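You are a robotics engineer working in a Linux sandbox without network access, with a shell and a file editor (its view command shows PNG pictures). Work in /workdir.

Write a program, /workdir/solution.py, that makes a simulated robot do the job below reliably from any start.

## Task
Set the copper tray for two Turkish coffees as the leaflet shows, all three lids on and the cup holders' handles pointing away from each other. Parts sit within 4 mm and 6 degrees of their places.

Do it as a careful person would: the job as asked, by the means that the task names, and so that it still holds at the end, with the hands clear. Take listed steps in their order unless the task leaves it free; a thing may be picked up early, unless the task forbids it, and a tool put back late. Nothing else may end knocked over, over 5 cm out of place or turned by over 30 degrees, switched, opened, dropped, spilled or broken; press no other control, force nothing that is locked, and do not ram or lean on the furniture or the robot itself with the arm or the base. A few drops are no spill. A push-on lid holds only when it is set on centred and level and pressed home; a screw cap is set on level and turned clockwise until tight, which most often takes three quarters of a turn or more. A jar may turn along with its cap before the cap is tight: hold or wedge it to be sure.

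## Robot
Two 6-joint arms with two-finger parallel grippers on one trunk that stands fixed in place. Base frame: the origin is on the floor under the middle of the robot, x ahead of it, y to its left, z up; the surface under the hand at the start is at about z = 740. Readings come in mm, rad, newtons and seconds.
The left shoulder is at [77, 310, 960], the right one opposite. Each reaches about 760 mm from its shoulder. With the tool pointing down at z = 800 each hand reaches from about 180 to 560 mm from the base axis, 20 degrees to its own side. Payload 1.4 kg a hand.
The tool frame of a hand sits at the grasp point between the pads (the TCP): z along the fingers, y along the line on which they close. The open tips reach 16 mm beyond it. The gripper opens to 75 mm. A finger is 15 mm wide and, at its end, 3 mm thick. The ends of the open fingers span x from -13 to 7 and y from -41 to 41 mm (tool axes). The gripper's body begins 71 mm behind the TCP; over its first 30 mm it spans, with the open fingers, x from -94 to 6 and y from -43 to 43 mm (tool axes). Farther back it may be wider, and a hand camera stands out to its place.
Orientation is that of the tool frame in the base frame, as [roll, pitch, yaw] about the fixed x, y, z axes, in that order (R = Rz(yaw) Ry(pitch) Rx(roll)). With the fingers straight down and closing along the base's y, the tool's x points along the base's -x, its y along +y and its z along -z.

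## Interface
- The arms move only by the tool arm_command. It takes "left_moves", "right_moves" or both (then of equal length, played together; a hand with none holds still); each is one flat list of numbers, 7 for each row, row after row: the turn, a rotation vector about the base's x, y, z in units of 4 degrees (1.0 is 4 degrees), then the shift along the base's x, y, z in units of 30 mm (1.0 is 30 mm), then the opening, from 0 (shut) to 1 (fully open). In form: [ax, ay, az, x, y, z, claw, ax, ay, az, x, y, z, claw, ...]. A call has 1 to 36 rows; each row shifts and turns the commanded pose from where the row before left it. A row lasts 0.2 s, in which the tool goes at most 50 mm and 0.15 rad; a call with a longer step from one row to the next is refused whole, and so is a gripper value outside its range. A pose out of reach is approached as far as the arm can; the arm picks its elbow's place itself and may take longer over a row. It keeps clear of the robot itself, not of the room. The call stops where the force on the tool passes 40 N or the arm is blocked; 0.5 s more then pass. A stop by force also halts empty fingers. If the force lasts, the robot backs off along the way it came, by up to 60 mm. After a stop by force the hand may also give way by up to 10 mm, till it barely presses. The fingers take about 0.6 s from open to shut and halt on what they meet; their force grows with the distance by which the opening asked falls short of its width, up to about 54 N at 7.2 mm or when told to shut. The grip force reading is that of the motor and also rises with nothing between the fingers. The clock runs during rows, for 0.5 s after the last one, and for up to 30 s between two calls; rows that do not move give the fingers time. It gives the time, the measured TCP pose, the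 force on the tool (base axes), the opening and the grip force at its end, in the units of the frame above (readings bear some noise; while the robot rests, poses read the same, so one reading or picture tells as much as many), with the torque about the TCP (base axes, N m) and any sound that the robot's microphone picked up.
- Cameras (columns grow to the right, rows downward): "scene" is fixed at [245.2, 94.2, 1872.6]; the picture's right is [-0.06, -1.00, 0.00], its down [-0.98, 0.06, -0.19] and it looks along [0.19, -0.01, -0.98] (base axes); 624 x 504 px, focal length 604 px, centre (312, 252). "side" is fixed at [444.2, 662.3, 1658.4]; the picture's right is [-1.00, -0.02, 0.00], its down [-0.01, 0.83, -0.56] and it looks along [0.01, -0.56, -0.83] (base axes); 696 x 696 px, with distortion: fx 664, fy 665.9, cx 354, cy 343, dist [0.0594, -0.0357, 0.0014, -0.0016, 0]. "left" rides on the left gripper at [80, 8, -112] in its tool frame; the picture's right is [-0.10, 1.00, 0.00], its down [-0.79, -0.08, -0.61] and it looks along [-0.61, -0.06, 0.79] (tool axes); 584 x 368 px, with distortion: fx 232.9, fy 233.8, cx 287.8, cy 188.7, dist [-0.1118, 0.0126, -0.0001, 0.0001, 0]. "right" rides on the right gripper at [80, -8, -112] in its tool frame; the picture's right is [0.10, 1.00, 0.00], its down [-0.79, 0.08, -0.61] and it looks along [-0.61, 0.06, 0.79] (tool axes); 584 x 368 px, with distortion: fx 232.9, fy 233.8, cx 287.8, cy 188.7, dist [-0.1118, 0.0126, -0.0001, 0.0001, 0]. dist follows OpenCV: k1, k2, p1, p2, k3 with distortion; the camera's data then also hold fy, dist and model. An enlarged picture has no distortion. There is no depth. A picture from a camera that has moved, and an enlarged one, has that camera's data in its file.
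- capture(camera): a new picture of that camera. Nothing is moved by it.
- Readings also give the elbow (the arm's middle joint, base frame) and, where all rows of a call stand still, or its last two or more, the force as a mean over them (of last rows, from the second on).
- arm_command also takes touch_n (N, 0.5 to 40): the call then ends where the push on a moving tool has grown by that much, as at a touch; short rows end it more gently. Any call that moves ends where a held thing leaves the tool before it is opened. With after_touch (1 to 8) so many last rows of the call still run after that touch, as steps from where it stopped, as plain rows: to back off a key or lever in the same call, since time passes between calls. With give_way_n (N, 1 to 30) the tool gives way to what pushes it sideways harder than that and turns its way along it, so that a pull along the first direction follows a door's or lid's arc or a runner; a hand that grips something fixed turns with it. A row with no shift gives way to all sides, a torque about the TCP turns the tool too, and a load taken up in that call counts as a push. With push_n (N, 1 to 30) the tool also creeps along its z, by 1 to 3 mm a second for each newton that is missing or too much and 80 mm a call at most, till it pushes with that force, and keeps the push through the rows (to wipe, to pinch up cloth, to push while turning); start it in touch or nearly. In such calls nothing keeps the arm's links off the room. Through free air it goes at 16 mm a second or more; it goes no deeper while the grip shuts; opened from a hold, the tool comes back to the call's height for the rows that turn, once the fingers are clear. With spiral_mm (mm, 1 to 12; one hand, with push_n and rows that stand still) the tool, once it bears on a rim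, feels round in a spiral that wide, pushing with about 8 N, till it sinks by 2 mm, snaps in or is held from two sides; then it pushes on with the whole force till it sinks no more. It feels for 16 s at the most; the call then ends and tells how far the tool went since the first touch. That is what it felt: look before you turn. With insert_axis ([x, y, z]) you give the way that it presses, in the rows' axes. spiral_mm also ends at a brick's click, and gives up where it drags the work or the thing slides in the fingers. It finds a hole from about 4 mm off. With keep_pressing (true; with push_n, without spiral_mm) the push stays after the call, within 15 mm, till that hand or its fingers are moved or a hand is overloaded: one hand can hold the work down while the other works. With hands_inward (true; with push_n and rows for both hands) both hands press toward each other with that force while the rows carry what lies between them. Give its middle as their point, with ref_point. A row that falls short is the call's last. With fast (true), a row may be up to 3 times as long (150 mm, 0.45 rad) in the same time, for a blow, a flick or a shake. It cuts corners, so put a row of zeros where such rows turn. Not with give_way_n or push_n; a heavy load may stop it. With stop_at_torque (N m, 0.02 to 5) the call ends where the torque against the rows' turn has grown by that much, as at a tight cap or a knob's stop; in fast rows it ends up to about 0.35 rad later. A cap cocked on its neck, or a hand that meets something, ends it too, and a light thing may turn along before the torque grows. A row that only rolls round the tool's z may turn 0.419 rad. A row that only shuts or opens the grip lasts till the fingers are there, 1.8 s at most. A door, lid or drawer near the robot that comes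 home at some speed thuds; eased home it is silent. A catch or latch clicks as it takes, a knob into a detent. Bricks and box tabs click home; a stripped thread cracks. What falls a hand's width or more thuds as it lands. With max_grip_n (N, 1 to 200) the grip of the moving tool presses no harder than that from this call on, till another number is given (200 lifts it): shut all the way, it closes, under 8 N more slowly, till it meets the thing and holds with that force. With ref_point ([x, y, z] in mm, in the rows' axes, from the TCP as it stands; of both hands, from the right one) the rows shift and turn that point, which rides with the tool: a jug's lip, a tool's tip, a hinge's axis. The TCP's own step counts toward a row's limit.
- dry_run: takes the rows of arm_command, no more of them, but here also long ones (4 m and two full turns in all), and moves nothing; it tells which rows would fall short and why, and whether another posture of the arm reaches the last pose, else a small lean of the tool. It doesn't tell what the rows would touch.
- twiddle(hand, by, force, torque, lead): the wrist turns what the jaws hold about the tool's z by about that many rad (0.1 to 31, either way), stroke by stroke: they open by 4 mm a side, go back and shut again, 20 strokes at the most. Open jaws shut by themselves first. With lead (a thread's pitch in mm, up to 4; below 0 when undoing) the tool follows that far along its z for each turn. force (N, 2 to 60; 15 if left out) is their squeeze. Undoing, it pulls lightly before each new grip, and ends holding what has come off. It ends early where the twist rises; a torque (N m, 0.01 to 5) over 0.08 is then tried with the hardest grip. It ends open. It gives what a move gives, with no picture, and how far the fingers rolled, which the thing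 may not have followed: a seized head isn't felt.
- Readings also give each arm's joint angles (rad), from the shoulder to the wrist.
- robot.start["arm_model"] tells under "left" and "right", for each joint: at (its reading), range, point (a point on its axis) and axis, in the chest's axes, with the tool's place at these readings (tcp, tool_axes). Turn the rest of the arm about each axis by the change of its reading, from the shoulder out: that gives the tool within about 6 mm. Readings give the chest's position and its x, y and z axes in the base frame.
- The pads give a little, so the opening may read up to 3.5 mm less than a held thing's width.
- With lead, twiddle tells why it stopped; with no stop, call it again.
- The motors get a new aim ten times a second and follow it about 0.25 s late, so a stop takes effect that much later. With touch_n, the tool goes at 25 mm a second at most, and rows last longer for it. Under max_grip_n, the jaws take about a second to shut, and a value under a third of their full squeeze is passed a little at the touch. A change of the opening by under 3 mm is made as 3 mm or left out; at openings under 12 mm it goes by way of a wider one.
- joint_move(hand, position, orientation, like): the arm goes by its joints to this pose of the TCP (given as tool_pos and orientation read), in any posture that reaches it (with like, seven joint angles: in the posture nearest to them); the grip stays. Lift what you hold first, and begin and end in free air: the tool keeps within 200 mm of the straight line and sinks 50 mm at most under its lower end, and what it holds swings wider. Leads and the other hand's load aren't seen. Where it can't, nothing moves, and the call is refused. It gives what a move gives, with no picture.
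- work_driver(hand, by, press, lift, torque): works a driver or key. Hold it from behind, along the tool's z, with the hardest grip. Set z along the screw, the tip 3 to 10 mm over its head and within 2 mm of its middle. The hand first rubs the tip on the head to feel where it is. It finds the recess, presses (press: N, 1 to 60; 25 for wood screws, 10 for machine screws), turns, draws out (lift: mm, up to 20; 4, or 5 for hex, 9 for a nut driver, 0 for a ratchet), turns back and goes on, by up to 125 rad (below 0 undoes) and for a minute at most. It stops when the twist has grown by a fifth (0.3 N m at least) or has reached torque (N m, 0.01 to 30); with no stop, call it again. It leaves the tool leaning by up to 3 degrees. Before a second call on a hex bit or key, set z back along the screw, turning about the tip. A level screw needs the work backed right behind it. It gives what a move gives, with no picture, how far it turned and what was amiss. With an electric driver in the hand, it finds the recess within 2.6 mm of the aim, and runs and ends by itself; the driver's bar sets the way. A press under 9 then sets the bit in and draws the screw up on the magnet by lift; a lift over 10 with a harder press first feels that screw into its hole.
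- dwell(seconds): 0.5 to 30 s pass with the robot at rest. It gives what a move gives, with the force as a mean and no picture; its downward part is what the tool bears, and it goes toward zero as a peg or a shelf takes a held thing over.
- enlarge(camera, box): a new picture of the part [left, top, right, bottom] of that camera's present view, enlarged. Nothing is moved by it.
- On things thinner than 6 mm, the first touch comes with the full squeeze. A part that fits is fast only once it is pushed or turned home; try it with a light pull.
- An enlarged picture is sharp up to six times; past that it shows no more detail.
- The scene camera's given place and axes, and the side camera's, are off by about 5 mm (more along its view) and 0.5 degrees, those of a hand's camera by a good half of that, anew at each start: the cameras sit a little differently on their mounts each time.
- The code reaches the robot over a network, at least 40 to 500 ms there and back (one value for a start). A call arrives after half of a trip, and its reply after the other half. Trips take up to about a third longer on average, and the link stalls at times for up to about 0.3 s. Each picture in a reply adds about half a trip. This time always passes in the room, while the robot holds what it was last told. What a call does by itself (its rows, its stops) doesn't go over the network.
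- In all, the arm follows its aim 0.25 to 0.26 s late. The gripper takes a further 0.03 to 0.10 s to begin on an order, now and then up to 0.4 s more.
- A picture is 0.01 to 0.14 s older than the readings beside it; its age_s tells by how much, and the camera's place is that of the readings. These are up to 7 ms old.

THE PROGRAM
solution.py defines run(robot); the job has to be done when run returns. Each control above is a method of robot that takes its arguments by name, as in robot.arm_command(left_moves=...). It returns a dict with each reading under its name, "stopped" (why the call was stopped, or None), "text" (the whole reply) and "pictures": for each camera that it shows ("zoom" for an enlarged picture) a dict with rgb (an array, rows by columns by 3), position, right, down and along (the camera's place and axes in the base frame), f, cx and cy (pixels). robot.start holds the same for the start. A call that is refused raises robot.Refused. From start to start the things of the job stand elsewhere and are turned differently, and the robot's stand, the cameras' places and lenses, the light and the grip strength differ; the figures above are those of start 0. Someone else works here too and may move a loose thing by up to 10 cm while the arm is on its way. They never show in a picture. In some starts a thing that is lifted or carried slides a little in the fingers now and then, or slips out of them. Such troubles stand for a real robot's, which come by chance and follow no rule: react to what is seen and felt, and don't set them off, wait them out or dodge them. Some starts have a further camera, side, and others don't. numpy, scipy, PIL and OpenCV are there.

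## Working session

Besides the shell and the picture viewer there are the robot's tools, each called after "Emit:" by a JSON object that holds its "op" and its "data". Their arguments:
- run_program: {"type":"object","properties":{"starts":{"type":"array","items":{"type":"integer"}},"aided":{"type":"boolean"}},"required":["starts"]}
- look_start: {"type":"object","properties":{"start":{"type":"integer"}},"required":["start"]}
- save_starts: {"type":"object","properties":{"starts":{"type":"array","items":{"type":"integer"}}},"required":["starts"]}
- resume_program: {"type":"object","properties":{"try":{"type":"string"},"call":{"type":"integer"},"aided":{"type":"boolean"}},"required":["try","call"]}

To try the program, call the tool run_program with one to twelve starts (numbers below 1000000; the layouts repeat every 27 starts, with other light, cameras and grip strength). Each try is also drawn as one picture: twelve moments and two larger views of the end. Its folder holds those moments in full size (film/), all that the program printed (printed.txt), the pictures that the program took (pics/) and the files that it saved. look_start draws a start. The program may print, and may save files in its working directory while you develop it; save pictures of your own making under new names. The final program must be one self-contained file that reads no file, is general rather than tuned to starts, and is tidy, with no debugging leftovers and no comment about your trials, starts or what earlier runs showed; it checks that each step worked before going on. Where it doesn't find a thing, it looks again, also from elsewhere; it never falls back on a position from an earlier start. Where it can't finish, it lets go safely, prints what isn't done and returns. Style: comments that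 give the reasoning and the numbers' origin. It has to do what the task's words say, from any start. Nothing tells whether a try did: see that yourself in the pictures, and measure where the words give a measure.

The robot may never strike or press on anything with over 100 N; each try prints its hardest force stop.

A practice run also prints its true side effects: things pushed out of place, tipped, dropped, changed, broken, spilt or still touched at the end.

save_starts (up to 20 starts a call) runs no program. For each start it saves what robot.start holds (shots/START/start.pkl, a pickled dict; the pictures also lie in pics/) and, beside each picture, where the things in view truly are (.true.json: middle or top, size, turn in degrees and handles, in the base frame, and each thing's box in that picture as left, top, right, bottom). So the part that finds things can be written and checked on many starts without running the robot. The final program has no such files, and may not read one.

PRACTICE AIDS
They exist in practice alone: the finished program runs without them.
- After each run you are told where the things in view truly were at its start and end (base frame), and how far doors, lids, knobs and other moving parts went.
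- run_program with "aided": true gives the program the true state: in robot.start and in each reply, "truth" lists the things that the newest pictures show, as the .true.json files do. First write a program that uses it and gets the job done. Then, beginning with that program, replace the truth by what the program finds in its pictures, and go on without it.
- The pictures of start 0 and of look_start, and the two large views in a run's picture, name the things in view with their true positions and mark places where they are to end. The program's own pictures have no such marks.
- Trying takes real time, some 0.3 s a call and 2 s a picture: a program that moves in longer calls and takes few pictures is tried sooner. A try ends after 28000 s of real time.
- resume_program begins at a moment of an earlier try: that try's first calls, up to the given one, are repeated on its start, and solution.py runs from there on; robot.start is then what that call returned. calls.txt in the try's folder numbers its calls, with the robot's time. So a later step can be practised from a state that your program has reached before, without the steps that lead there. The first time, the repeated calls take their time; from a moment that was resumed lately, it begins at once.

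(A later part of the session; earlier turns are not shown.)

```bash
cd /workdir; cat parts/p2_vision.py; cat parts/p4_table.py
```

```text
# ------------------------------------------------------------------ pictures and fitting

def channels(rgb):
    """Brightness, two hues and goldness.  They are logarithms, so that shade and a
    colour cast shift them evenly and leave the steps at edges as they are."""
    r, g, b = cv2.split(np.log(rgb.astype(np.float32) + 12))
    gold = g - b - 0.5 * np.abs(r - g - 0.2)      # gold has r - g near 0.2, copper near 0.55
    return cv2.merge([(r + g + b) / 3, 1.5 * (r - g), 1.5 * (g - b), gold])


class View:
    """A picture with its camera; the pose's axes are right, down and along."""

    def __init__(self, picture, pose=None):
        axes = np.array([picture['right'], picture['down'], picture['along']]).T
        self.pose = pose or Pose(picture['position'], Rotation.from_matrix(axes).as_matrix())
        self.f = np.array([picture['f'], picture.get('fy', picture['f'])])
        self.centre = np.array([picture['cx'], picture['cy']])
        self.dist = picture.get('dist')
        self.rgb = picture['rgb']
        self.size = np.array(self.rgb.shape[1::-1])
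        self.pyramid = [self.rgb]

    @cached_property
    def data(self):
        return cv2.GaussianBlur(channels(self.rgb), (0, 0), 0.7)

    def project(self, points):
        """Pixel coordinates (from the picture's corner) and depths of points."""
        q = self.pose.into(np.atleast_2d(points))
        depth = np.maximum(q[:, 2], 1e-3)
        xy = np.clip(q[:, :2] / depth[:, None], -3, 3)
        if self.dist is not None:
            k1, k2, p1, p2, k3 = self.dist
            x, y = xy.T
            r2 = x * x + y * y
            k = 1 + r2 * (k1 + r2 * (k2 + r2 * k3))
            xy = np.c_[x * k + 2 * p1 * x * y + p2 * (r2 + 2 * x * x),
                       y * k + p1 * (r2 + 2 * y * y) + 2 * p2 * x * y]
        return xy * self.f + self.centre, depth

    def shows(self, points, border=0.0):
        uv, depth = self.project(points)
        return (depth > 20) & np.all((uv > border) & (uv < self.size - border), axis=1)

    def sample(self, image, uv):
        uv = (uv - 0.5).astype(np.float32)
        return cv2.remap(image, uv[..., 0], uv[..., 1], cv2.INTER_LINEAR, borderMode=cv2.BORDER_REPLICATE)

    def across(self, rows):
        """For edge samples: pixels, the picture's normals there, and pixels per mm."""
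        uv = self.project(rows[:, :3])[0]
        side = unit(np.cross(rows[:, 3:6], rows[:, :3] - self.pose.p))
        side *= np.where(np.sum(side * rows[:, 6:9], axis=1) < 0, -1, 1)[:, None]
        run = unit(self.project(rows[:, :3] + 0.1 * rows[:, 3:6])[0] - uv)
        normal = np.c_[run[:, 1], -run[:, 0]]
        scale = np.sum((self.project(rows[:, :3] + 0.1 * side)[0] - uv) * normal, axis=1) / 0.1
        return uv, normal * np.sign(scale)[:, None], np.maximum(np.abs(scale), 1e-3), side

    def measure(self, rows, reach):
        """Looks across each edge sample, reach mm to either side.  Gives the direction of
        the look, the offsets (mm) and strengths (0 to 1) of the best three edges found,
        and the size of a pixel."""
        uv, normal, scale, side = self.across(rows)
        kind, width = rows[:, 9], rows[:, 10] * scale
        half = int(2 * (reach * np.median(scale) + width.max()) + 8)
        t = np.arange(-half, half + 1) * 0.5
        uv = uv + normal * (width * (kind == PLAIN))[:, None]
        line = uv[:, None] + normal[:, None] * t[:, None]
        run = 1.5 * np.c_[-normal[:, 1], normal[:, 0]][:, None]
        data = sum(self.sample(self.data, line + k * run) for k in (-1, 0, 1)) / 3
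        slope = np.zeros_like(data)
        slope[:, 2:-2] = data[:, 4:] - data[:, :-4]
        plain = np.linalg.norm(slope[..., :3], axis=2)
        gold = np.ascontiguousarray(slope[..., 3])
        # A wire is a rise of goldness and a fall, its own width apart.
        column, row = np.meshgrid(np.arange(len(t)) + 0.5, np.arange(len(rows)) + 0.5)
        apart = 2 * np.hypot(width, 1.0)[:, None] - 0.3
        rise = np.maximum(self.sample(gold, np.dstack([column - apart, row])), 0)
        fall = np.maximum(-self.sample(gold, np.dstack([column + apart, row])), 0)
        response = np.where(kind[:, None] == WIRE, np.sqrt(rise * fall),
                            np.where(kind[:, None] == PLAIN, plain, np.maximum(-gold, 0)))
        left, mid, right = response[:, :-2], response[:, 1:-1], response[:, 2:]
        offset = (t[1:-1] + 0.25 * (right - left) / np.maximum(2 * mid - left - right, 1e-6)) / scale[:, None]
        peak = (mid > left) & (mid >= right) & (np.abs(offset) < reach)
        strength = np.where(peak, mid * mid / (mid * mid + 0.08 ** 2), 0)    # grain stays under 0.04
        best = np.argsort(-strength * (1 - 0.4 * np.minimum(np.abs(offset) / reach, 1)), axis=1)[:, :3]
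        return (side, np.take_along_axis(np.where(peak, offset, 0), best, 1),
                np.take_along_axis(strength, best, 1), 1 / scale)

    def ray_to(self, uv, height):
        """Where the ray through a pixel (of a picture without distortion) is at that height."""
        ray = self.pose.R @ [*((uv - self.centre) / self.f), 1.0]
        return self.pose.p + ray * (height - self.pose.p[2]) / min(ray[2], -0.05)

    def facing(self, point, half, scale, along=None):
        """What a camera in the same place would show that looks straight at the point (or along
        the given way), half mm to each side of it at scale pixels per mm."""
        along = unit(point - self.pose.p) if along is None else along
        right = unit(np.cross(self.pose.R[:, 1], along))
        down = np.cross(along, right)
        n = int(half * scale)
        x, y = np.meshgrid(*[(np.arange(2 * n) + 0.5 - n) / scale] * 2)
        points = point + x.reshape(-1, 1) * right + y.reshape(-1, 1) * down
        off_x, off_y, distance = np.array([right, down, along]) @ (point - self.pose.p)
        halvings = int(np.clip(math.log2(self.f[0] / distance / scale) + 0.3, 0, 3))
        while len(self.pyramid) <= halvings:
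            self.pyramid.append(cv2.resize(self.pyramid[-1], None, fx=0.5, fy=0.5, interpolation=cv2.INTER_AREA))
        uv = self.project(points)[0].reshape(2 * n, 2 * n, 2) / 2 ** halvings
        return View(dict(position=self.pose.p, right=right, down=down, along=along, f=distance * scale,
                         cx=n - off_x * scale, cy=n - off_y * scale, rgb=self.sample(self.pyramid[halvings], uv)))


def enlarged(robot, camera, view, point, half):
    """A new picture that shows half mm above and below the point, enlarged six times at most."""
    (uv,), (depth,) = view.project(point)
    size = view.size * np.clip(2 * half * view.f[0] / depth / view.size[1], 1 / 6, 0.9)
    corner = np.clip(uv - size / 2, 0, view.size - size)
    box = [int(round(edge)) for edge in (*corner, *(corner + size))]
    return View(robot.enlarge(camera=camera, box=box)['pictures']['zoom'], view.pose)


def stitched(tiles):
    """One picture from enlarged parts of a camera's view."""
    f = tiles[0]['f']
    boxes = [np.array([-t['cx'], -t['cy'], t['rgb'].shape[1] - t['cx'], t['rgb'].shape[0] - t['cy']]) * f / t['f']
             for t in tiles]
    corner = np.min(boxes, axis=0)[:2]
    width, height = np.round(np.max(boxes, axis=0)[2:] - corner).astype(int)
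    rgb = np.zeros((height, width, 3), np.uint8)
    for tile, box in zip(tiles, boxes):
        k = f / tile['f']
        rgb = cv2.warpAffine(tile['rgb'], np.c_[k * np.eye(2), box[:2] - corner + (k - 1) / 2], (width, height),
                             rgb, cv2.INTER_NEAREST, cv2.BORDER_TRANSPARENT)
    return dict(tiles[0], rgb=rgb, cx=-corner[0], cy=-corner[1])


def spread_of(level, up, tilt, yaw):
    """A covariance from mm level and up and from degrees of tilt and of yaw."""
    return np.diag(np.r_[level, level, up, np.radians([tilt, tilt, yaw])] ** 2)


class Freedom:
    """Things or views that may move as one in a fit, and how far that is likely: the
    covariance of their shift and of their turn about the pivot."""

    def __init__(self, members, pivot, covariance):
        self.members, self.pivot = members, np.array(pivot, float)
        self.covariance = self.left_over = covariance        # before the fit and after it
        self.moved = np.zeros(6)

    def apply(self, twist):
        R = turn(twist[3:])
        for member in self.members:
            member.pose = member.pose.turned(R, self.pivot).shifted(twist[:3])
        self.pivot = self.pivot + twist[:3]
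        self.moved += twist


def loose(thing, level=10.0, up=10.0, tilt=15.0, yaw=15.0):
    return Freedom([thing], thing.middle, spread_of(level, up, tilt, yaw))


def fit(views, things, freedoms, reaches, screens=(), step=3.0, with_handle=True):
    """Moves the freedoms till the things' edges lie on those of the pictures.  Each round
    looks less far.  Sets each thing's score: the share of its edges that were found."""
    screens = list(screens)
    # Glints and shadows make a part look a percent larger or smaller; that must not pass for distance.
    sized = [thing for thing in things if isinstance(thing.shape, Shape)]
    prior = block_diag(*[np.linalg.inv(f.covariance) for f in freedoms], np.eye(len(sized)) / 0.012 ** 2)
    for reach in reaches:
        parts = []
        for index, thing in enumerate(things):
            rows = thing.edges(views[0].pose.p, step, screens, with_handle)
            for view in views:                      # the sharpest view comes first
                shown = view.shows(rows[:, :3], 5) if len(rows) else np.zeros(0, bool)
                seen, rows = rows[shown], rows[~shown]
                if len(seen) == 0:
                    continue
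                side, offset, strength, pixel = view.measure(seen, reach)
                growth = np.sum(side * (seen[:, :3] - thing.middle), axis=1, keepdims=True)
                jacobian = np.hstack([((thing in f.members) - (view in f.members))
                                      * np.c_[side, np.cross(seen[:, :3] - f.pivot, side)] for f in freedoms]
                                     + [growth * (thing is other) for other in sized])
                parts.append((jacobian, offset, strength, pixel, seen[:, 9], np.full(len(seen), index)))
        for thing in things:
            thing.score = thing.gold = thing.seen = 0
        if not parts:
            return
        jacobian, offset, strength, pixel, kind, owner = map(np.concatenate, zip(*parts))
        # An edge is good to half a pixel; the shapes to 0.15 mm at wires, 0.4 mm elsewhere.
        noise = np.hypot(0.5 * pixel, np.where(kind == PLAIN, 0.4, 0.15))
        moved = np.concatenate([f.moved for f in freedoms] + [np.zeros(len(sized))])
        twist = np.zeros(len(prior))
        for share in (0.6, 0.45, 0.3, 0.2, 0.12):
            sigma = np.hypot(share * reach, noise)[:, None]
            miss = offset - (jacobian @ twist)[:, None]
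            weight = strength * np.exp(-0.5 * (miss / sigma) ** 2)
            weight /= weight.sum(axis=1, keepdims=True) + 0.15
            # Neighbouring samples share their errors: about six of them count as one.
            weight /= 6 * (noise[:, None] ** 2 + 0.25 * (sigma ** 2 - noise[:, None] ** 2))
            normal = jacobian.T @ (jacobian * weight.sum(axis=1)[:, None]) + prior
            twist = np.linalg.solve(normal, jacobian.T @ (weight * offset).sum(axis=1) - prior @ moved)
        for k, freedom in enumerate(freedoms):
            freedom.apply(twist[6 * k:6 * k + 6])
    miss = offset - (jacobian @ twist)[:, None]
    found = (strength * np.exp(-0.125 * (miss / noise[:, None]) ** 2)).max(axis=1)
    for index, thing in enumerate(things):
        own, gold = owner == index, (owner == index) & (kind != PLAIN)
        thing.seen = int(own.sum())
        thing.score = float(found[own].sum() / (own.sum() + 3))
        thing.gold = float(found[gold].sum() / (gold.sum() + 1))
    left_over = np.linalg.inv(normal)
    for k, freedom in enumerate(freedoms):
        freedom.left_over = left_over[6 * k:6 * k + 6, 6 * k:6 * k + 6]


class Finder:
    """Finds where in a view a set of edges fits, by adding up shifted maps of edges in
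    each direction.  It is meant for views with about one pixel per mm."""

    def __init__(self, view):
        self.view, self.maps = view, {}

    def map(self, kind, sector):
        if (kind, sector) not in self.maps:
            data = self.view.data
            n = np.array([math.cos(sector * math.pi / 8), math.sin(sector * math.pi / 8)])

            def at(image, shift):
                return cv2.warpAffine(image, np.c_[np.eye(2), -shift], image.shape[1::-1],
                                      borderMode=cv2.BORDER_REPLICATE)
            gold, run = np.ascontiguousarray(data[..., 3]), np.array([-n[1], n[0]])
            if kind == WIRE:
                value = gold - np.maximum(at(gold, 2.5 * n), at(gold, -2.5 * n))
                value -= 0.7 * np.maximum(gold - np.maximum(at(gold, 2.5 * run), at(gold, -2.5 * run)), 0)
            elif kind == GOLD_EDGE:
                value = 0.7 * (at(gold, -1.2 * n) - at(gold, 1.2 * n) - np.abs(at(gold, run) - at(gold, -run)))
            else:
                value = (np.linalg.norm((at(data, n) - at(data, -n))[..., :3], axis=2)
                         - np.linalg.norm((at(data, run) - at(data, -run))[..., :3], axis=2))
            value = np.maximum(value, 0) ** 2
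            value = cv2.dilate(value / (value + 0.08 ** 2), np.ones((3, 3), np.uint8))
            value = cv2.GaussianBlur(value, (0, 0), 0.9)
            # Where edges are everywhere, as in print, one more of them tells little.
            self.maps[kind, sector] = value - 0.7 * cv2.blur(value, (21, 21))
        return self.maps[kind, sector]

    def scores(self, rows, border, roll=0.0):
        """How well the edges fit when the picture's middle is moved to each pixel that is at
        least border away from its sides; they may be rolled about that middle."""
        uv, normal, scale, _ = self.view.across(rows)
        kinds = rows[:, 9].astype(int)
        uv = uv + normal * (rows[:, 10] * scale * (kinds == PLAIN))[:, None] - self.view.size / 2
        corners = np.round(uv @ about_z(roll)[:2, :2].T).astype(int) + border
        angles = np.arctan2(normal[:, 1], normal[:, 0]) + roll
        sectors = np.round(angles * 8 / math.pi).astype(int) % np.where(kinds == GOLD_EDGE, 16, 8)
        inside = np.all((corners >= 0) & (corners <= 2 * border), axis=1)
        w, h = self.view.size - 2 * border
        total = np.zeros((h, w), np.float32)
        for (x, y), kind, sector in zip(corners[inside].tolist(), kinds[inside].tolist(), sectors[inside].tolist()):
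            total += self.map(kind, sector)[y:y + h, x:x + w]
        return total / (inside.sum() + 4)

    def best(self, rows, border, count=1, roll=0.0):
        """The best places for the edges: their scores, and their shifts in pixels."""
        scores, found = self.scores(rows, border, roll), []
        for _ in range(count):
< truncated lines 271-299 >
...loth, cv2.MORPH_CLOSE, np.ones((7, 7)))
        cloth |= cv2.dilate(cloth, np.ones((21, 21))) & np.uint8(~shown)
        self.heights = np.full(self.shape, TABLE, np.float32)
        teal = np.where(shown & (cloth == 0), np.clip(green / 0.2 - 1.8, -1, 1), 0).astype(np.float32)
        for _ in range(2):
            board = self.find_board(teal)
            self.heights[board] = TABLE + BOARD
            teal[board] = -1
        # The heap of cloth is up to 100 mm high and falls off toward its border.
        inside = cv2.distanceTransform(cv2.dilate(cloth, np.ones((3, 3))), cv2.DIST_L2, 3) * self.cell
        self.heights = np.maximum(self.heights, TABLE + np.minimum(2.5 * inside, 100))
        self.heights = np.maximum(self.heights, TABLE + self.find_leaflet(data[..., 0] - data[..., 2] / 1.5))
        self.heights[self.x < 168] = 880                  # the bench that the arms stand on
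        self.levels = np.arange(TABLE + 2, 1040, self.cell)
        self.aside = np.array([cv2.distanceTransform(np.uint8(self.heights < z), cv2.DIST_L2, 3).clip(0, 99)
                               for z in self.levels]) * self.cell - self.cell / 2
        step = cv2.morphologyEx(self.heights.astype(np.float32), cv2.MORPH_GRADIENT, np.ones((2, 2)))
        self.level_for = cv2.distanceTransform(np.uint8(step < 1), cv2.DIST_L2, 3) * self.cell

    def find_board(self, teal):
        """The cells of the rectangle of 220 by 290 mm that holds the most teal and has the least round it."""
        best, area = 0.25, np.zeros(self.shape, bool)
        u, v = (np.indices((101, 101)) - 50) * self.cell
        for yaw in np.radians(np.arange(0, 180, 1.5)):
            def beyond(u, v):
                return np.maximum(np.abs(u * math.cos(yaw) + v * math.sin(yaw)) - 145,
                                  np.abs(v * math.cos(yaw) - u * math.sin(yaw)) - 110)
            d = beyond(u, v)
            kernel = np.clip(-d / 3, -1, 1) * (d < 12) * np.where(d < -12, 0.2, 1)
            scores = cv2.filter2D(teal, -1, np.float32(kernel / np.abs(kernel).sum()), borderType=cv2.BORDER_CONSTANT)
            at = np.unravel_index(scores.argmax(), self.shape)
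            if scores[at] > best:
                best, area = scores[at], beyond(self.x - self.x[at], self.y - self.y[at]) < 0
        return area

    def find_leaflet(self, blue):
        """Heights of the leaflet.  It faces the robot and leans back by 37 degrees.  Its lower edge is
        410 mm long; behind the parts, no other step from wood to something bluer is as long."""
        step = np.clip(np.roll(blue, -2, axis=0) - np.roll(blue, 2, axis=0), -0.25, 0.25)
        edge = cv2.blur(np.float32(step), (103, 1)) * (self.x > 620) * (self.x < 790)
        at = np.unravel_index(edge.argmax(), self.shape)
        across = np.abs(self.y - self.y[at]) < 230
        return np.clip((self.x - self.x[at] + 10) / math.tan(math.radians(37)), 0, 280) * across

    def index(self, points):
        cells = ((np.asarray(points)[..., :2] - self.corner) / self.cell).astype(np.intp)
        return np.clip(cells[..., 0], 0, self.shape[0] - 1), np.clip(cells[..., 1], 0, self.shape[1] - 1)

    def distance(self, points):
        i, j = self.index(points)
        level = np.clip((points[..., 2] - TABLE) / self.cell, 0, len(self.levels) - 1).astype(np.intp)
        above = points[..., 2] - self.heights[i, j]
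        return np.where(above < 0, above, np.minimum(above, self.aside[level, i, j]))

    def support(self, point, radius):
        """The height that a foot of this radius stands on, and whether that is sure to be level."""
        at = self.index(point)
        if self.level_for[at] > radius + 6 and self.heights[at] < TABLE + BOARD + 1:
            return float(self.heights[at]), True
        return TABLE + BOARD / 2, False


def find_tray(view, like=None):
    """The tray in the scene picture.  Its rim gives the place.  The rings tell which way round it
    is; if they are covered, it is taken to lie about like before."""
    top = view.facing(np.array([480.0, 50.0, TABLE + 8]), 480, 0.5, along=-UP)
    finder, guesses = Finder(top), []
    for yaw in np.radians(np.arange(0, 180, 3)):
        rows = Thing(TRAY, Pose([480, 50, TABLE], about_z(yaw))).edges(top.pose.p, 2.5)
        score, shift = finder.best(rows[rows[:, 9] == PLAIN], 95)[0]
        guesses.append((score, yaw, top.ray_to(top.size / 2 + shift, TABLE + 8)))
    trays = []
    for _, yaw, point in sorted(guesses, key=lambda g: -g[0])[:3]:
        for flip in (0, math.pi):
            if like is None or math.cos(yaw + flip - like.pose.yaw) >= 0:
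                tray = Thing(TRAY, Pose([*point[:2], TABLE], about_z(yaw + flip)))
                fit([view], [tray], [loose(tray, 8, 0.1, 0.05, 4)], [8, 5, 3, 2])
                trays.append(tray)
    return max(trays, key=lambda tray: tray.score + tray.gold)


def turn_to_handle(view, holder, screens, known=True):
    """Turns a holder about its axis to where the picture shows its handle, and tells whether it did.
    Each sample that is found speaks for a turn, each that isn't against it: a handle in plain view
    gathers 5 or more that way, other edges under 2.  A known turn yields only to a clear case."""
    start, evidence = holder.pose, []
    poses = [start * Pose(R=about_z(angle)) for angle in np.radians(np.arange(0, 360, 3))]
    for holder.pose in poses:
        rows = holder.edges(view.pose.p, 3.0, screens, handle_only=True)
        rows = rows[view.shows(rows[:, :3], 3)]
        _, offset, strength, _ = view.measure(rows, 3.0) if len(rows) else (0, np.zeros((0, 1)), 0, 0)
        evidence.append(((strength * np.exp(-0.5 * offset ** 2)).max(axis=1) - 0.35).sum())
    holder.pose = start if known and max(evidence) < max(evidence[0] + 3, 2) else poses[np.argmax(evidence)]
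    return holder.pose is not start


def attitudes(shape, upright):
    """(azimuth, tilt) to look for: standing, also on a board's edge; or every other way to rest."""
    if upright:
        return [(0.0, 0.0)] + [(a, math.radians(18)) for a in np.arange(6) * math.pi / 3]
    return [(a, tilt) for tilt in {round(t * 5) / 5 for t in shape.rests if t > 0.5}
            for a in (np.arange(24) * math.pi / 12 if tilt < 3 else [0.0])]


def guesses(view, point, reach, shapes, upright, count=1):
    """The best places of the shapes' outlines within reach of a point, as (score, part)."""
    finder, found = Finder(view.facing(point, reach + 54, 1.0)), []
    for shape in shapes:
        for azimuth, tilt in attitudes(shape, upright):
            part = Thing(shape, shape.resting(point, TABLE + BOARD / 2, azimuth, tilt))
            height = part.middle[2]
            part.pose = part.pose.shifted(point - part.middle)
            for score, shift in finder.best(part.edges(view.pose.p, 5.0, with_handle=False), 54, count):
                middle = finder.view.ray_to(finder.view.size / 2 + shift, height)
                found.append((score, Thing(shape, part.pose.shifted(middle - point))))
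    return sorted(found, key=lambda guess: -guess[0])


def seek(view, part, screens, tool=None):
    """Looks for a part within 20 mm of where it should show, and tells whether it fits clearly better
    elsewhere.  One that a tool holds may also have swung about the line between the pads."""
    start, before, finder = part.pose, part.score, Finder(view.facing(part.middle, 80, 1.0))
    found = []
    for angle in np.radians([0, -12, 12, -25, 25] if tool else [0]):
        part.pose = start.turned(turn(angle * tool.R[:, 1]), tool.p) if tool else start
        shift = finder.best(part.edges(view.pose.p, 4.0, screens), 60)[0][1]
        shift = finder.view.pose.R[:, :2] @ shift
        ray, held_by = unit(part.middle - view.pose.p), tool.R[:, 1] if tool else UP
        if abs(ray @ held_by) > 0.3:               # it stays between the pads, or on what it stands on
            shift -= ray * (shift @ held_by) / (ray @ held_by)
        part.pose = part.pose.shifted(shift)
        fit([view], [part], [loose(part, 4, 4, 7, 7) if tool or not part.flat else loose(part, 4, 0.1, 0.1, 10)],
            [5, 3, 2, 1.5], screens)
        found.append((part.score, part.pose))
    score, pose = max(found, key=lambda f: f[0])
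    part.score, part.pose = (score, pose) if score > before + 0.08 else (before, start)
    return part.pose is pose


def turn_onto(eye, view, things, screens, astray):
    """Turns a hand's camera till its picture, which may be astray mm off, roughly agrees with the map."""
    rows = np.vstack([thing.edges(view.pose.p, 4.0, screens) for thing in things])
    rows = rows[view.shows(rows[:, :3], 10)]
    if len(rows):
        finder = Finder(view.facing(rows[:, :3].mean(axis=0), 210 + astray, 1.0))
        (_, shift), roll = max(((finder.best(rows, 210, 1, roll)[0], roll)
                                for roll in np.radians(np.arange(-(astray // 7), astray // 7 + 1))),
                               key=lambda found: found[0][0])
        angle = finder.view.pose.R @ [*(shift[::-1] * [1, -1] / finder.view.f), -roll]
        eye.apply(np.r_[np.cross(angle, eye.pivot - view.pose.p), angle])


class Table:
    """Where the tray and the parts are believed to be."""

    def __init__(self, ground, tray, parts=()):
        self.ground, self.tray, self.parts = ground, tray, list(parts)

    def without(self, parts):
        return Table(self.ground, self.tray, [part for part in self.parts if part not in parts])

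    @property
    def things(self):
        return [self.tray] + self.parts

    def missing(self):
        return [shape for shape, count in PARTS.items() if sum(p.shape is shape for p in self.parts) < count]

    def on_tray(self, point, margin=0.0):
        return bool(np.all(np.abs(self.tray.pose.into(point)[:2]) < TRAY.half + margin))

    def support(self, part):
        """The height that a part rests on, and whether that is sure to be level.  A lying part touches
        along a line under its axis."""
        ends, radius = ([0], part.shape.foot) if part.tilt < 35 else ([0, part.shape.height], 3.0)
        points = part.pose.out(np.outer(ends, UP))
        if any(self.on_tray(point, part.shape.foot) for point in points):
            return TABLE + TRAY.floor + 1, False
        supports = {self.ground.support(point, radius) for point in points}
        return supports.pop() if len(supports) == 1 else (TABLE + BOARD / 2, False)

    def clearance(self, balls, radii, skip=()):
        """The least gap between anything on the table and each set of balls (..., n, 3)."""
        gaps = self.ground.distance(balls)
        low, high = balls.reshape(-1, 3).min(axis=0), balls.reshape(-1, 3).max(axis=0)
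        for thing in self.things:
            middle, reach = thing.middle, thing.shape.bound + 70
            if thing not in skip and np.all((middle > low - reach) & (middle < high + reach)):
                near = np.sum((balls - middle) ** 2, axis=-1) < reach ** 2
                gaps[near] = np.minimum(gaps[near], thing.shape.distance(thing.pose.into(balls[near])))
        return (gaps - radii).min(axis=-1)

    def rest(self, view, part, screens):
        """Fits a part that rests on something.  A far camera can't tell its height, so the part is
        slid along the line of sight till it touches what the map has under it.  Gives its merit."""
        for reaches in ([5, 3], [2.5, 1.5]):
            height, level = self.support(part)
            ray = part.middle - view.pose.p
            part.pose = part.pose.shifted(ray * (height + part.shape.drop(part.pose.R) - part.pose.p[2]) / ray[2])
            part.settle(height, 8 * level)
            freedom = loose(part, 5, 0.2, 0.2) if part.flat else loose(part, 5, 1.5, 10)
            fit([view], [part], [freedom], reaches, screens, with_handle=False)
        if part.shape is HOLDER and part.score > 0.35:
            turn_to_handle(view, part, screens, known=False)
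        fit([view], [part], [loose(part, 2, 0.2, 0.2 if part.flat else 4, 4)], [1.5, 1], screens, step=2.0)
        # On a level place a part hardly ever stands aslant.
        return part.score + 0.5 * part.gold - 0.12 * (level and 8 < part.tilt < 35)

    def search(self, view, closer, upright, screens=()):
        """Looks for the missing parts in a picture, patch by patch.  closer(point) gives an enlarged
        picture of a likely spot; the spot goes to the shape that fits it best."""
        found, spots = [], []
        # Within 3.5 degrees of a patch's middle a part looks much the same.
        half = 0.06 * (view.pose.p[2] - TABLE) + 12
        for x in np.arange(200 + half, 860 + half, 2 * half):
            for y in np.arange(-640 + half, 720 + half, 2 * half):
                point = np.array([x, y, TABLE + 30])
                if view.shows(point + half * np.array([[1, 1, 0], [1, -1, 0], [-1, 1, 0], [-1, -1, 0]]), 8).any():
                    found += guesses(view, point, 1.25 * half, self.missing(), upright, 2)
        for score, guess in sorted(found, key=lambda g: -g[0]):
            if score < 0.25 or len(spots) > 24 or not self.missing():
                break
            if (guess.shape in self.missing() and view.shows(guess.middle, 10)[0]
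                    and self.ground.distance(guess.middle) > -25 and not self.taken(guess, view)
                    and all(np.linalg.norm(guess.middle - spot) > 20 for spot in spots)):
                spots.append(guess.middle)
                self.identify(closer(guess.middle), guess.middle, upright, self.parts + list(screens))

    def identify(self, view, point, upright, screens):
        """Adds the part that shows near the point, if it is one that is missing."""
        found = guesses(view, point, 20, PARTS, True) + ([] if upright else guesses(view, point, 20, self.missing(), False))
        tried = {}
        for score, part in sorted(found, key=lambda g: -g[0] - 0.05 * (g[1].tilt < 1)):
            rivals = sum(t.shape is part.shape and t.lying == part.lying for t in tried)
            if rivals < 3 and score > 0.6 * found[0][0]:
                tried[part] = self.rest(view, part, screens)
        part = max(tried, key=tried.get, default=None)
        if part and min(part.score, part.gold) > FOUND and part.shape in self.missing() and not self.taken(part, view):
            self.parts.append(part)

    def taken(self, part, view):
        """Whether a known part, or one of the tray's gold rings, shows where this one is guessed."""
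        if any(np.linalg.norm(p.middle - part.middle) < 0.6 * (p.shape.radius + part.shape.radius) for p in self.parts):
            return True
        rows, eye = part.edges(view.pose.p, 5.0), self.tray.pose.into(view.pose.p)
        rays = self.tray.pose.into(rows[rows[:, 9] != PLAIN, :3]) - eye
        on_floor = (eye + rays * (TRAY.ring_z - eye[2]) / rays[:, 2:])[:, :2]
        return any(np.sum(np.abs(np.linalg.norm(on_floor - (x, y), axis=1) - r) < 3) > 0.38 * len(rays)
                   for x, y, r in TRAY.rings.values())
```

```bash
cd /workdir; cat dev/sh.py dev/dumps.py dev/hooks.py; tail -60 runs/036_start75/log.txt | cut -c1-220
```

```text
import sys,glob,cv2,numpy as np
d=sorted(glob.glob(f'/workdir/runs/{sys.argv[1]}*'))[-1]; half='h' in sys.argv
ns=[a for a in sys.argv[2:] if a!='h']
ims=[cv2.imread(f'{d}/dbg/{int(n):03d}.jpg') for n in ns]
for n,i in zip(ns,ims): cv2.putText(i,n,(4,18),0,.6,(255,0,255),2)
if half:
    ims=[i[:,:584] for i in ims]; ims+=[0*ims[0]]*(len(ims)%2); ims=[np.hstack(ims[k:k+2]) for k in range(0,len(ims),2)]
cv2.imwrite('/workdir/pics/a.png',np.vstack(ims))
from core import *
SH={s.name:s for s in list(PARTS)+[TRAY]}
TN={v:k for k,v in NAMES.items()}
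def load(f):
    d=pickle.load(open(f,'rb'))
    d['V']=[View(dict(rgb=cv2.imdecode(v['png'],1),f=v['f'][0],fy=v['f'][1],cx=v['c'][0],cy=v['c'][1],dist=v['dist'],right=v['R'][:,0],down=v['R'][:,1],along=v['R'][:,2],position=v['p']),Pose(v['p'],v['R'])) for v in d['views']]
    d['T']=[]
    for t in d['things']:
        th=Thing(SH[t['name']],Pose(t['p'],t['R'])); th.flat=t['flat']; th.info=t; th.score=t['score']; d['T'].append(th)
    d['hand']=Thing(HandShape(d['gap']),Pose(*d['tool']))
    return d
def truth_of(d,th):
    c=[t for t in d['truth'] or [] if t['name']==TN[th.shape]]
    if not c: return None,None
    def mid(t):
        p=np.array(t['centre'],float)
        return p-9.5*about_z(math.radians(t['yaw']))[:,0]*(th.shape is HOLDER)
    t=min(c,key=lambda t:np.linalg.norm(mid(t)-th.middle))
    return (mid(t),t) if np.linalg.norm(mid(t)-th.middle)<22 else (None,None)


# ---- dev hooks
import time, pickle, traceback, os
np.set_printoptions(precision=1,suppress=True,linewidth=170)
def _draw(view,things,screens=(),step=3.0):
    im=view.rgb.copy()
    for t in things:
        rows=t.edges(view.pose.p,step,screens)
        if not len(rows): continue
        uv,n,sc,_=view.across(rows); uv=uv+n*(rows[:,10]*sc*(rows[:,9]==PLAIN))[:,None]
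        for (u,v),kind,ok in zip(uv,rows[:,9],view.shows(rows[:,:3])):
            if ok: cv2.circle(im,(int((u-.5)*16),int((v-.5)*16)),14,[(0,255,0),(0,0,255),(255,0,255)][int(kind)],-1,cv2.LINE_AA,4)
    return im
_N=[0]; _last={}; _calls=[0]
_fit=fit
def fit(views,things,freedoms,*a,**k):
    _fit(views,things,freedoms,*a,**k); _last.update(views=views,things=things,freedoms=freedoms,screens=a[1] if len(a)>1 else ())
    if len(views)==2:
        _N[0]+=1; os.makedirs('dbg',exist_ok=True)
        im=np.hstack([cv2.resize(_draw(v,things,a[1]),(584,368)) for v in views]); cv2.imwrite(f'dbg/{_N[0]:03d}.jpg',im[...,::-1],[1,88])
        e=freedoms[0]
        print(f'   L{_N[0]} c{_calls[0]} eye',e.moved[:3],np.degrees(e.moved[3:]),'|',' '.join(f'{f.members[0].shape.name}{f.moved[:3]}{np.degrees(f.moved[3:])}' for f in freedoms[1:] if len(f.members)==1 and f.members[0] in _last.get('focus',())),'|',' '.join(f'{t.shape.name}:{t.score:.2f}/{t.seen}' for t in things if t.seen))
def _wrap(cls,name,before=None,after=None):
    f=getattr(cls,name)
    def g(self,*a,**k):
        if before: before(self,*a,**k)
        r=f(self,*a,**k)
        if after: after(self,r,*a,**k)
        return r
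    setattr(cls,name,g)
_wrap(Job,'look',lambda s,arm,point,targets,*a,**k:_last.update(focus=list(targets)+[arm.held]))
_wrap(Job,'survey',None,lambda s,r:print(f'SURVEY c{_calls[0]} t{time.time()-_T0:.0f} tray',s.table.tray.pose.p,f'{math.degrees(s.table.tray.pose.yaw):.0f}','; '.join(f'{p.shape.name}{p.middle.round().astype(int).tolist()} {p.score:.2f}/{p.gold:.2f}'+(f' T{p.tilt:.0f}' if p.tilt>1 else '') for p in s.table.parts),'MISSING',[m.name for m in s.table.missing()]))
_wrap(Job,'choose',None,lambda s,r,seats:print(f'CHOOSE c{_calls[0]} t{time.time()-_T0:.0f}',r[0].part.shape.name,r[0].part.middle,r[0].arm.name,f'cost {r[0].cost:.1f} lean {degrees_between((r[0].part.pose*r[0].stance.open*r[0].grip).axis,-UP):.0f}',r[1] and r[1].ring,r[0].relay and (r[0].relay.p,r[0].relay.axis)))
_wrap(Arm,'fingers',None,lambda s,r,o,**k:print('   fingers',o,'gap',s.gap))
_wrap(Arm,'calibrate',lambda s:_last.update(m=s.mount),lambda s,r:print('   mount',r,s.mount.p-_last['m'].p))
_wrap(Arm,'line',None,lambda s,r,goal,*a,**k:print('   line miss',s.tool.p-goal.p,'sag',s.sag*1e3) if VERBOSE else None)
def _placed(s,r,arm,seat,relay=None):
    p=_last['load']; g=relay or seat.pose
    print(f'PUT c{_calls[0]}',p.shape.name,'relay' if relay else 'ok' if seat.part else 'REJECT',p.pose.p-g.p,f'tilt {p.tilt:.1f} score {p.score:.2f} yaw {math.degrees(wrap(p.pose.yaw-g.yaw)) if p.shape is HOLDER else 0:.1f}')
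_wrap(Job,'put',lambda s,arm,*a:_last.update(load=arm.held),_placed)
_wrap(Job,'sits',None,lambda s,r,seat,view,cov:print('   sits' if r else 'UNSEAT',seat.shape.name,seat.ring,f'{seat.part.score:.2f}/{seat.part.seen} aside %.1f twist %.1f'%seat.errors(seat.part),f'tilt {seat.part.tilt:.1f}'))
_seek=seek
def seek(view,part,*a):
    p,s0=part.pose,part.score; r=_seek(view,part,*a)
    if r: print('SEEK',part.shape.name,bool(a[1]),f'{s0:.2f}->{part.score:.2f}',part.pose.p-p.p,np.degrees(turn_of(part.pose.R@p.R.T)))
    return r
_tth=turn_to_handle
def turn_to_handle(view,h,screens,known=True):
    p=h.pose; r=_tth(view,h,screens,known)
    if r and known: print('HANDLE turned by',round(math.degrees(wrap(h.pose.yaw-p.yaw))))
    return r
_wrap(Arm,'trim',lambda s,p,*a:_last.update(own=s.tool.into(p),tc=_calls[0]),lambda s,r,p,goal,*a:print('   trim',goal-p,'->',goal-s.tool.out(_last['own']),_calls[0]-_last['tc']))
def _scene_cmp(s,*a):
    T=s.robot.capture(camera='scene').get('truth')
    if not T: return
    _last['truth']=T; tp,tt=_true(s.table.tray); tr=Pose([*tp[:2],740],about_z(math.radians(tt['yaw'])))
    for seat in s.seats:
        if seat.part and not any(o.below is seat and o.part for o in s.seats):
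            p,t=_true(seat.part); r=TRAY.rings[seat.ring][:2]
            if t: print('   TOP',seat.shape.name,seat.ring,'est',s.table.tray.pose.into(seat.part.middle)[:2]-r,'true',tr.into(p)[:2]-r,'view',s.table.tray.pose.R.T@unit(p-s.scene.pose.p))
_wrap(Job,'inspect',None,_scene_cmp)
VERBOSE=False; LIMIT_S=4500; TRIES=8
_TN={SAUCER:'metal saucer',HOLDER:'cup holder',CUP:'porcelain cup',CUP_LID:'small cup lid',GLASS:'small water glass',BOWL:'footed sweet bowl',BOWL_LID:'large sweet lid',TRAY:'copper coffee tray'}
def _true(thing):
    c=[t for t in _last.get('truth',[]) if t['name']==_TN[thing.shape]]
    if not c: return None,None
    t=min(c,key=lambda t:np.linalg.norm(t['centre']-thing.middle)); p=np.array(t['centre'],float)
    if thing.shape is HOLDER: p-=9.5*about_z(math.radians(t['yaw']))[:,0]
    return p,t
def _cmp(s,r,arm,point,targets,*a,**k):
    tp,tt=_true(s.table.tray)
    if tp is None or not s.table.on_tray(point): return
    out=[]
    for th in {*targets,arm.held}-{None,s.table.tray}:
        p,t=_true(th)
        if p is None: continue
        e=s.table.tray.pose.into(th.middle); tr=Pose([*tp[:2],740],about_z(math.radians(tt['yaw']))).into(p)
        ring=min(TRAY.rings.values(),key=lambda r:np.hypot(*(e[:2]-r[:2])))
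        out.append(f"{th.shape.name} est{e-[*ring[:2],0]} T{th.tilt:.1f} true{tr-[*ring[:2],0]} T{t['tilt']}")
    print('      =',' ; '.join(out),'tray',tp[:2],tt['yaw'],'view',s.table.tray.pose.R.T@unit(point-(arm.tool*arm.mount).p))
_wrap(Job,'look',None,_cmp)
def _chk(s,r,arm,seat,relay=None):
    if seat and seat.part and seat.shape is SAUCER and 'truth' in _last:
        s.park(arm); wide=View(s.robot.start['pictures']['scene']); v=enlarged(s.robot,'scene',wide,s.table.tray.middle,170); tray=Thing(TRAY,s.table.tray.pose); p=Thing(SAUCER,seat.part.pose)
        fit([v],[tray],[loose(tray,3,.01,.01,1)],[6,4,2.5,1.5],s.riders); fit([v],[p],[loose(p,3,.01,.01,1)],[5,3,1.5],[])
        print('SCENE saucer',tray.pose.into(p.pose.p)[:2]-TRAY.rings[seat.ring][:2],tray.score,p.score)


class _Robot:
    def __init__(s,r): s._r=r; s.start=r.start; s.Refused=r.Refused
    def __getattr__(s,n):
        f=getattr(s._r,n)
        def g(**k):
            _calls[0]+=1
            if time.time()-_T0>LIMIT_S: print('! dev time limit'); raise SystemError
            r=f(**k)
            if r.get('truth') and n in('capture',): _last['truth']=r['truth']
            return r
        return g
_run=run
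def run(robot):
    global _T0; _T0=time.time()
    try: _run(_Robot(robot))
    except Trouble: traceback.print_exc(file=__import__('sys').stdout)
    print('real time',time.time()-_T0)
DUMP=True
def _dump(s,r,arm,views,point,targets,astray):
    if not DUMP or not r: return
    os.makedirs('dump',exist_ok=True)
    pickle.dump(dict(views=[dict(png=cv2.imencode('.png',v.rgb)[1],f=v.f,c=v.centre,dist=v.dist,p=v.pose.p,R=v.pose.R) for v in views],
        things=[dict(name=t.shape.name,p=t.pose.p,R=t.pose.R,flat=t.flat,score=t.score,held=t is arm.held,fitted=t in _last['things'],rider=t in s.riders,target=t in targets) for t in s.table.things],
        tool=(arm.tool.p,arm.tool.R),gap=arm.gap,side=arm.side,truth=_last.get('truth'),point=point),open(f'dump/{_N[0]:03d}.pkl','wb'))
_wrap(Job,'match',None,_dump)
def _inf(s,r,arm,place):
    if not np.isfinite(r[0]) and not _last.get('inf'):
        import copy; a=copy.copy(arm); a.robot=None; _last['inf']=1; print('! infinite stance',r[0],place.p)
        P=lambda q:(q.p,q.R)
        pickle.dump(dict(things=[(t.shape.name,P(t.pose),t is arm.held) for t in s.table.things],grip=P(arm.grip),place=P(place),state=arm.state,mount=P(arm.mount),side=arm.side,heights=s.table.ground.heights),open('inf.pkl','wb'))
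_wrap(Job,'stance_for',None,_inf)
SURVEY_ONLY=False
def _save_table(s,r):
    P=lambda q:(q.p,q.R)
    if not os.path.exists('table.pkl'): pickle.dump(dict(things=[(t.shape.name,P(t.pose),t.flat) for t in s.table.things],ground=dict(s.table.ground.__dict__,aside=None),start={k:v for k,v in s.robot.start.items() if k!='truth'}),open('table.pkl','wb'))
    if SURVEY_ONLY: raise SystemError
_wrap(Job,'survey',None,_save_table)

_F=[]
def _f0(s,path,learn=True): _last['f']=(s.q.copy(),s.heading.copy(),s.sag.copy())
def _f1(s,r,path,learn=True):
    _F.append(dict(kind='follow',side=s.side,learn=learn,q0=_last['f'][0],h0=_last['f'][1],sag=_last['f'][2],h=s.heading.copy(),path=np.array(path[-4:]),n=len(path),q=s.q.copy(),aim=joints_for(s.aim.p,s.aim.R,s.side)[0],held=s.held and s.held.shape.name,c=_calls[0])); pickle.dump(_F,open('follow.pkl','wb'))
_wrap(Arm,'follow',_f0,_f1)
def _t1(s,r,*a):
    _F.append(dict(kind='trim',side=s.side,q0=_last['f'][0],h0=_last['f'][1],sag=_last['f'][2],h=s.heading.copy(),q=s.q.copy(),aim=joints_for(s.aim.p,s.aim.R,s.side)[0],held=s.held and s.held.shape.name,c=_calls[0]))
_wrap(Arm,'trim',lambda s,*a:_f0(s,0),_t1)
   sits cup saucer- 0.80/125 aside 0.7 twist 0.0 tilt 0.0
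   sits holder saucer- 0.63/183 aside 0.9 twist 1.1 tilt 0.0
   sits cup lid saucer+ 0.87/147 aside 1.0 twist 0.0 tilt 0.0
   sits holder saucer+ 0.71/179 aside 0.9 twist 0.7 tilt 0.0
SURVEY c707 t1391 tray [525.7  27.8 740. ] -90 saucer[488, -60, 752] 0.72/0.74; saucer[488, 117, 752] 0.76/0.74; bowl lid[561, 29, 811] 0.88/0.79; cup lid[488, -61, 824] 0.87/0.84; cup[487, 116, 784] 0.80/0.89; cup[489, 
CHOOSE c707 t1392 cup lid [607.9 233.4 774.5] left cost 2.5 lean 31 saucer- None
   L144 c710 eye [ 0.4  0.3 -0. ] [ 0.1 -0.4  0.1] |  | tray:0.75/108 saucer:0.72/70 saucer:0.41/64 bowl lid:0.84/54 cup lid:0.77/45 cup:0.77/46 cup:0.30/23 holder:0.73/81 bowl:0.74/93 holder:0.74/120 glass:0.75/45 cup l
      =  tray [517.  16.] -90.0 view [ 0.4  0.6 -0.7]
   L145 c713 eye [ 0.6 -1.   0.8] [ 0.1  0.1 -0.4] |  | tray:0.71/150 saucer:0.77/98 saucer:0.58/88 bowl lid:0.83/106 cup lid:0.78/108 cup:0.78/73 cup:0.30/30 holder:0.62/139 glass:0.40/125 bowl:0.80/75 holder:0.69/132 g
      =  tray [517.  16.] -90.0 view [ 0.7  0.3 -0.7]
CHOOSE c713 t1400 cup lid [607.9 233.4 774.5] left cost 2.5 lean 31 saucer- None
   L146 c716 eye [ 0.2 -0.5 -1.8] [-0.3  0.1 -0.2] | cup lid[ 1.8  0.9 -4.4][ 0.7 -6.4 -7.8] | tray:0.47/205 saucer:0.79/59 cup:0.70/38 holder:0.75/107 glass:0.59/113 cup lid:0.49/123
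   L147 c719 eye [-0.  -1.3 -0.6] [ 0.2  0.  -0.1] | cup lid[-0.2  3.4 -0.1][-1.4  0.1  0.7] | tray:0.40/172 saucer:0.73/49 cup:0.77/29 holder:0.69/85 glass:0.68/49 cup lid:0.15/104
SEEK cup lid False 0.15->0.40 [12.6  7.7 -1.9] [-0.4 -3.6 -3.9]
   L148 c719 eye [-0.4 -0.   0. ] [0.  0.  0.1] | cup lid[ 1.6  0.4 -0.1][ 2.7 -3.  -3.9] | tray:0.41/172 saucer:0.73/49 cup:0.77/29 holder:0.69/85 glass:0.68/49 cup lid:0.45/110
Trouble: the cup lid or a thing near it is not where it was
   fingers 25.799999999999997 gap 25.8
   sits bowl lid bowl 0.88/164 aside 0.9 twist 0.0 tilt 0.0
   sits glass glass- 0.70/235 aside 0.9 twist 0.0 tilt 0.0
   sits glass glass+ 0.71/235 aside 0.7 twist 0.0 tilt 0.0
   sits cup saucer- 0.80/125 aside 0.7 twist 0.0 tilt 0.0
   sits holder saucer- 0.64/181 aside 1.0 twist 1.2 tilt 0.0
   sits cup lid saucer+ 0.87/147 aside 1.0 twist 0.0 tilt 0.0
   sits holder saucer+ 0.71/179 aside 0.9 twist 0.6 tilt 0.0
SURVEY c737 t1423 tray [525.7  27.8 740. ] -90 saucer[488, -60, 752] 0.77/0.74; saucer[488, 117, 752] 0.73/0.72; bowl lid[561, 29, 811] 0.88/0.80; cup lid[488, -61, 824] 0.87/0.84; cup[487, 116, 784] 0.80/0.89; cup[489, 
CHOOSE c737 t1423 cup lid [619.  245.5 778.4] left cost 2.4 lean 28 saucer- None
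   L149 c740 eye [-0.7  2.3  1.1] [-0.1  0.1  0.1] | cup lid[-2.8  1.6 -0. ][ 0.  -0.  -6.9] | tray:0.45/231 saucer:0.78/65 cup:0.56/35 holder:0.72/128 glass:0.51/146 cup lid:0.39/117
Trouble: the cup lid or a thing near it is not where it was
   fingers 25.799999999999997 gap 25.8
   sits bowl lid bowl 0.88/164 aside 0.9 twist 0.0 tilt 0.0
   sits glass glass- 0.70/235 aside 0.9 twist 0.0 tilt 0.0
   sits glass glass+ 0.71/235 aside 0.7 twist 0.0 tilt 0.0
   sits cup saucer- 0.80/125 aside 0.7 twist 0.0 tilt 0.0
   sits holder saucer- 0.63/183 aside 1.0 twist 1.2 tilt 0.0
   sits cup lid saucer+ 0.87/147 aside 1.0 twist 0.0 tilt 0.0
   sits holder saucer+ 0.70/179 aside 0.9 twist 0.5 tilt 0.0
SURVEY c758 t1446 tray [525.7  27.8 740. ] -90 saucer[488, -60, 752] 0.77/0.74; saucer[488, 117, 752] 0.78/0.77; bowl lid[561, 29, 811] 0.88/0.80; cup lid[488, -61, 824] 0.87/0.84; cup[487, 116, 784] 0.80/0.89; cup[489, 
CHOOSE c758 t1446 cup lid [619.1 245.5 778.4] left cost 2.4 lean 28 saucer- None
   L150 c761 eye [-0.5  1.3  0.6] [ 0.   0.2 -0. ] | cup lid[-2.7  2.1 -0. ][-0.  -0.  -6.8] | tray:0.44/231 saucer:0.80/64 cup:0.55/35 holder:0.73/130 glass:0.50/141 cup lid:0.38/117
Trouble: the cup lid or a thing near it is not where it was
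   fingers 25.799999999999997 gap 25.8
   sits bowl lid bowl 0.88/164 aside 0.9 twist 0.0 tilt 0.0
   sits glass glass- 0.70/235 aside 0.9 twist 0.0 tilt 0.0
   sits glass glass+ 0.71/235 aside 0.6 twist 0.0 tilt 0.0
   sits cup saucer- 0.80/125 aside 0.7 twist 0.0 tilt 0.0
   sits holder saucer- 0.64/181 aside 1.0 twist 1.2 tilt 0.0
   sits cup lid saucer+ 0.87/147 aside 1.0 twist 0.0 tilt 0.0
   sits holder saucer+ 0.70/179 aside 0.9 twist 0.5 tilt 0.0
SURVEY c779 t1474 tray [525.7  27.8 740. ] -90 saucer[488, -60, 752] 0.77/0.74; saucer[488, 117, 752] 0.80/0.79; bowl lid[561, 29, 811] 0.88/0.79; cup lid[488, -61, 824] 0.87/0.84; cup[487, 116, 784] 0.80/0.89; cup[489, 
CHOOSE c779 t1474 cup lid [619.1 245.5 778.4] left cost 2.4 lean 28 saucer- None
   L151 c782 eye [ 1.6  1.4 -0.5] [ 0.1 -0.2  0. ] |  | tray:0.74/107 saucer:0.74/69 saucer:0.45/60 bowl lid:0.83/50 cup lid:0.82/27 cup:0.74/47 cup:0.30/20 holder:0.74/82 bowl:0.72/93 holder:0.79/112 glass:0.75/48 cup l
      =  tray [517.  16.] -90.0 view [ 0.4  0.6 -0.7]
   L152 c785 eye [ 0.8 -0.6  0.6] [ 0.   0.1 -0.3] |  | tray:0.71/154 saucer:0.75/99 saucer:0.54/88 bowl lid:0.80/102 cup lid:0.77/106 cup:0.76/73 cup:0.33/33 holder:0.60/137 glass:0.40/126 bowl:0.80/69 holder:0.70/133 g
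      =  tray [517.  16.] -90.0 view [ 0.7  0.3 -0.7]
CHOOSE c785 t1486 cup lid [619.1 245.5 778.4] left cost 2.4 lean 28 saucer- None
   L153 c788 eye [ 0.5 -0.9  1.6] [-0.1  0.1 -0.4] | cup lid[ 0.6  4.  -0. ][ 0.  -0.  -9.2] | tray:0.49/227 saucer:0.78/65 cup:0.53/38 holder:0.73/127 glass:0.59/105 cup lid:0.41/120
Trouble: the cup lid or a thing near it is not where it was
   fingers 25.799999999999997 gap 25.8
Not done: cup lid
real time 1498.864512205124
```

```bash
cd /workdir; python dev/sh.py 036_start75 146 148 149
```

```text
(no output)
```

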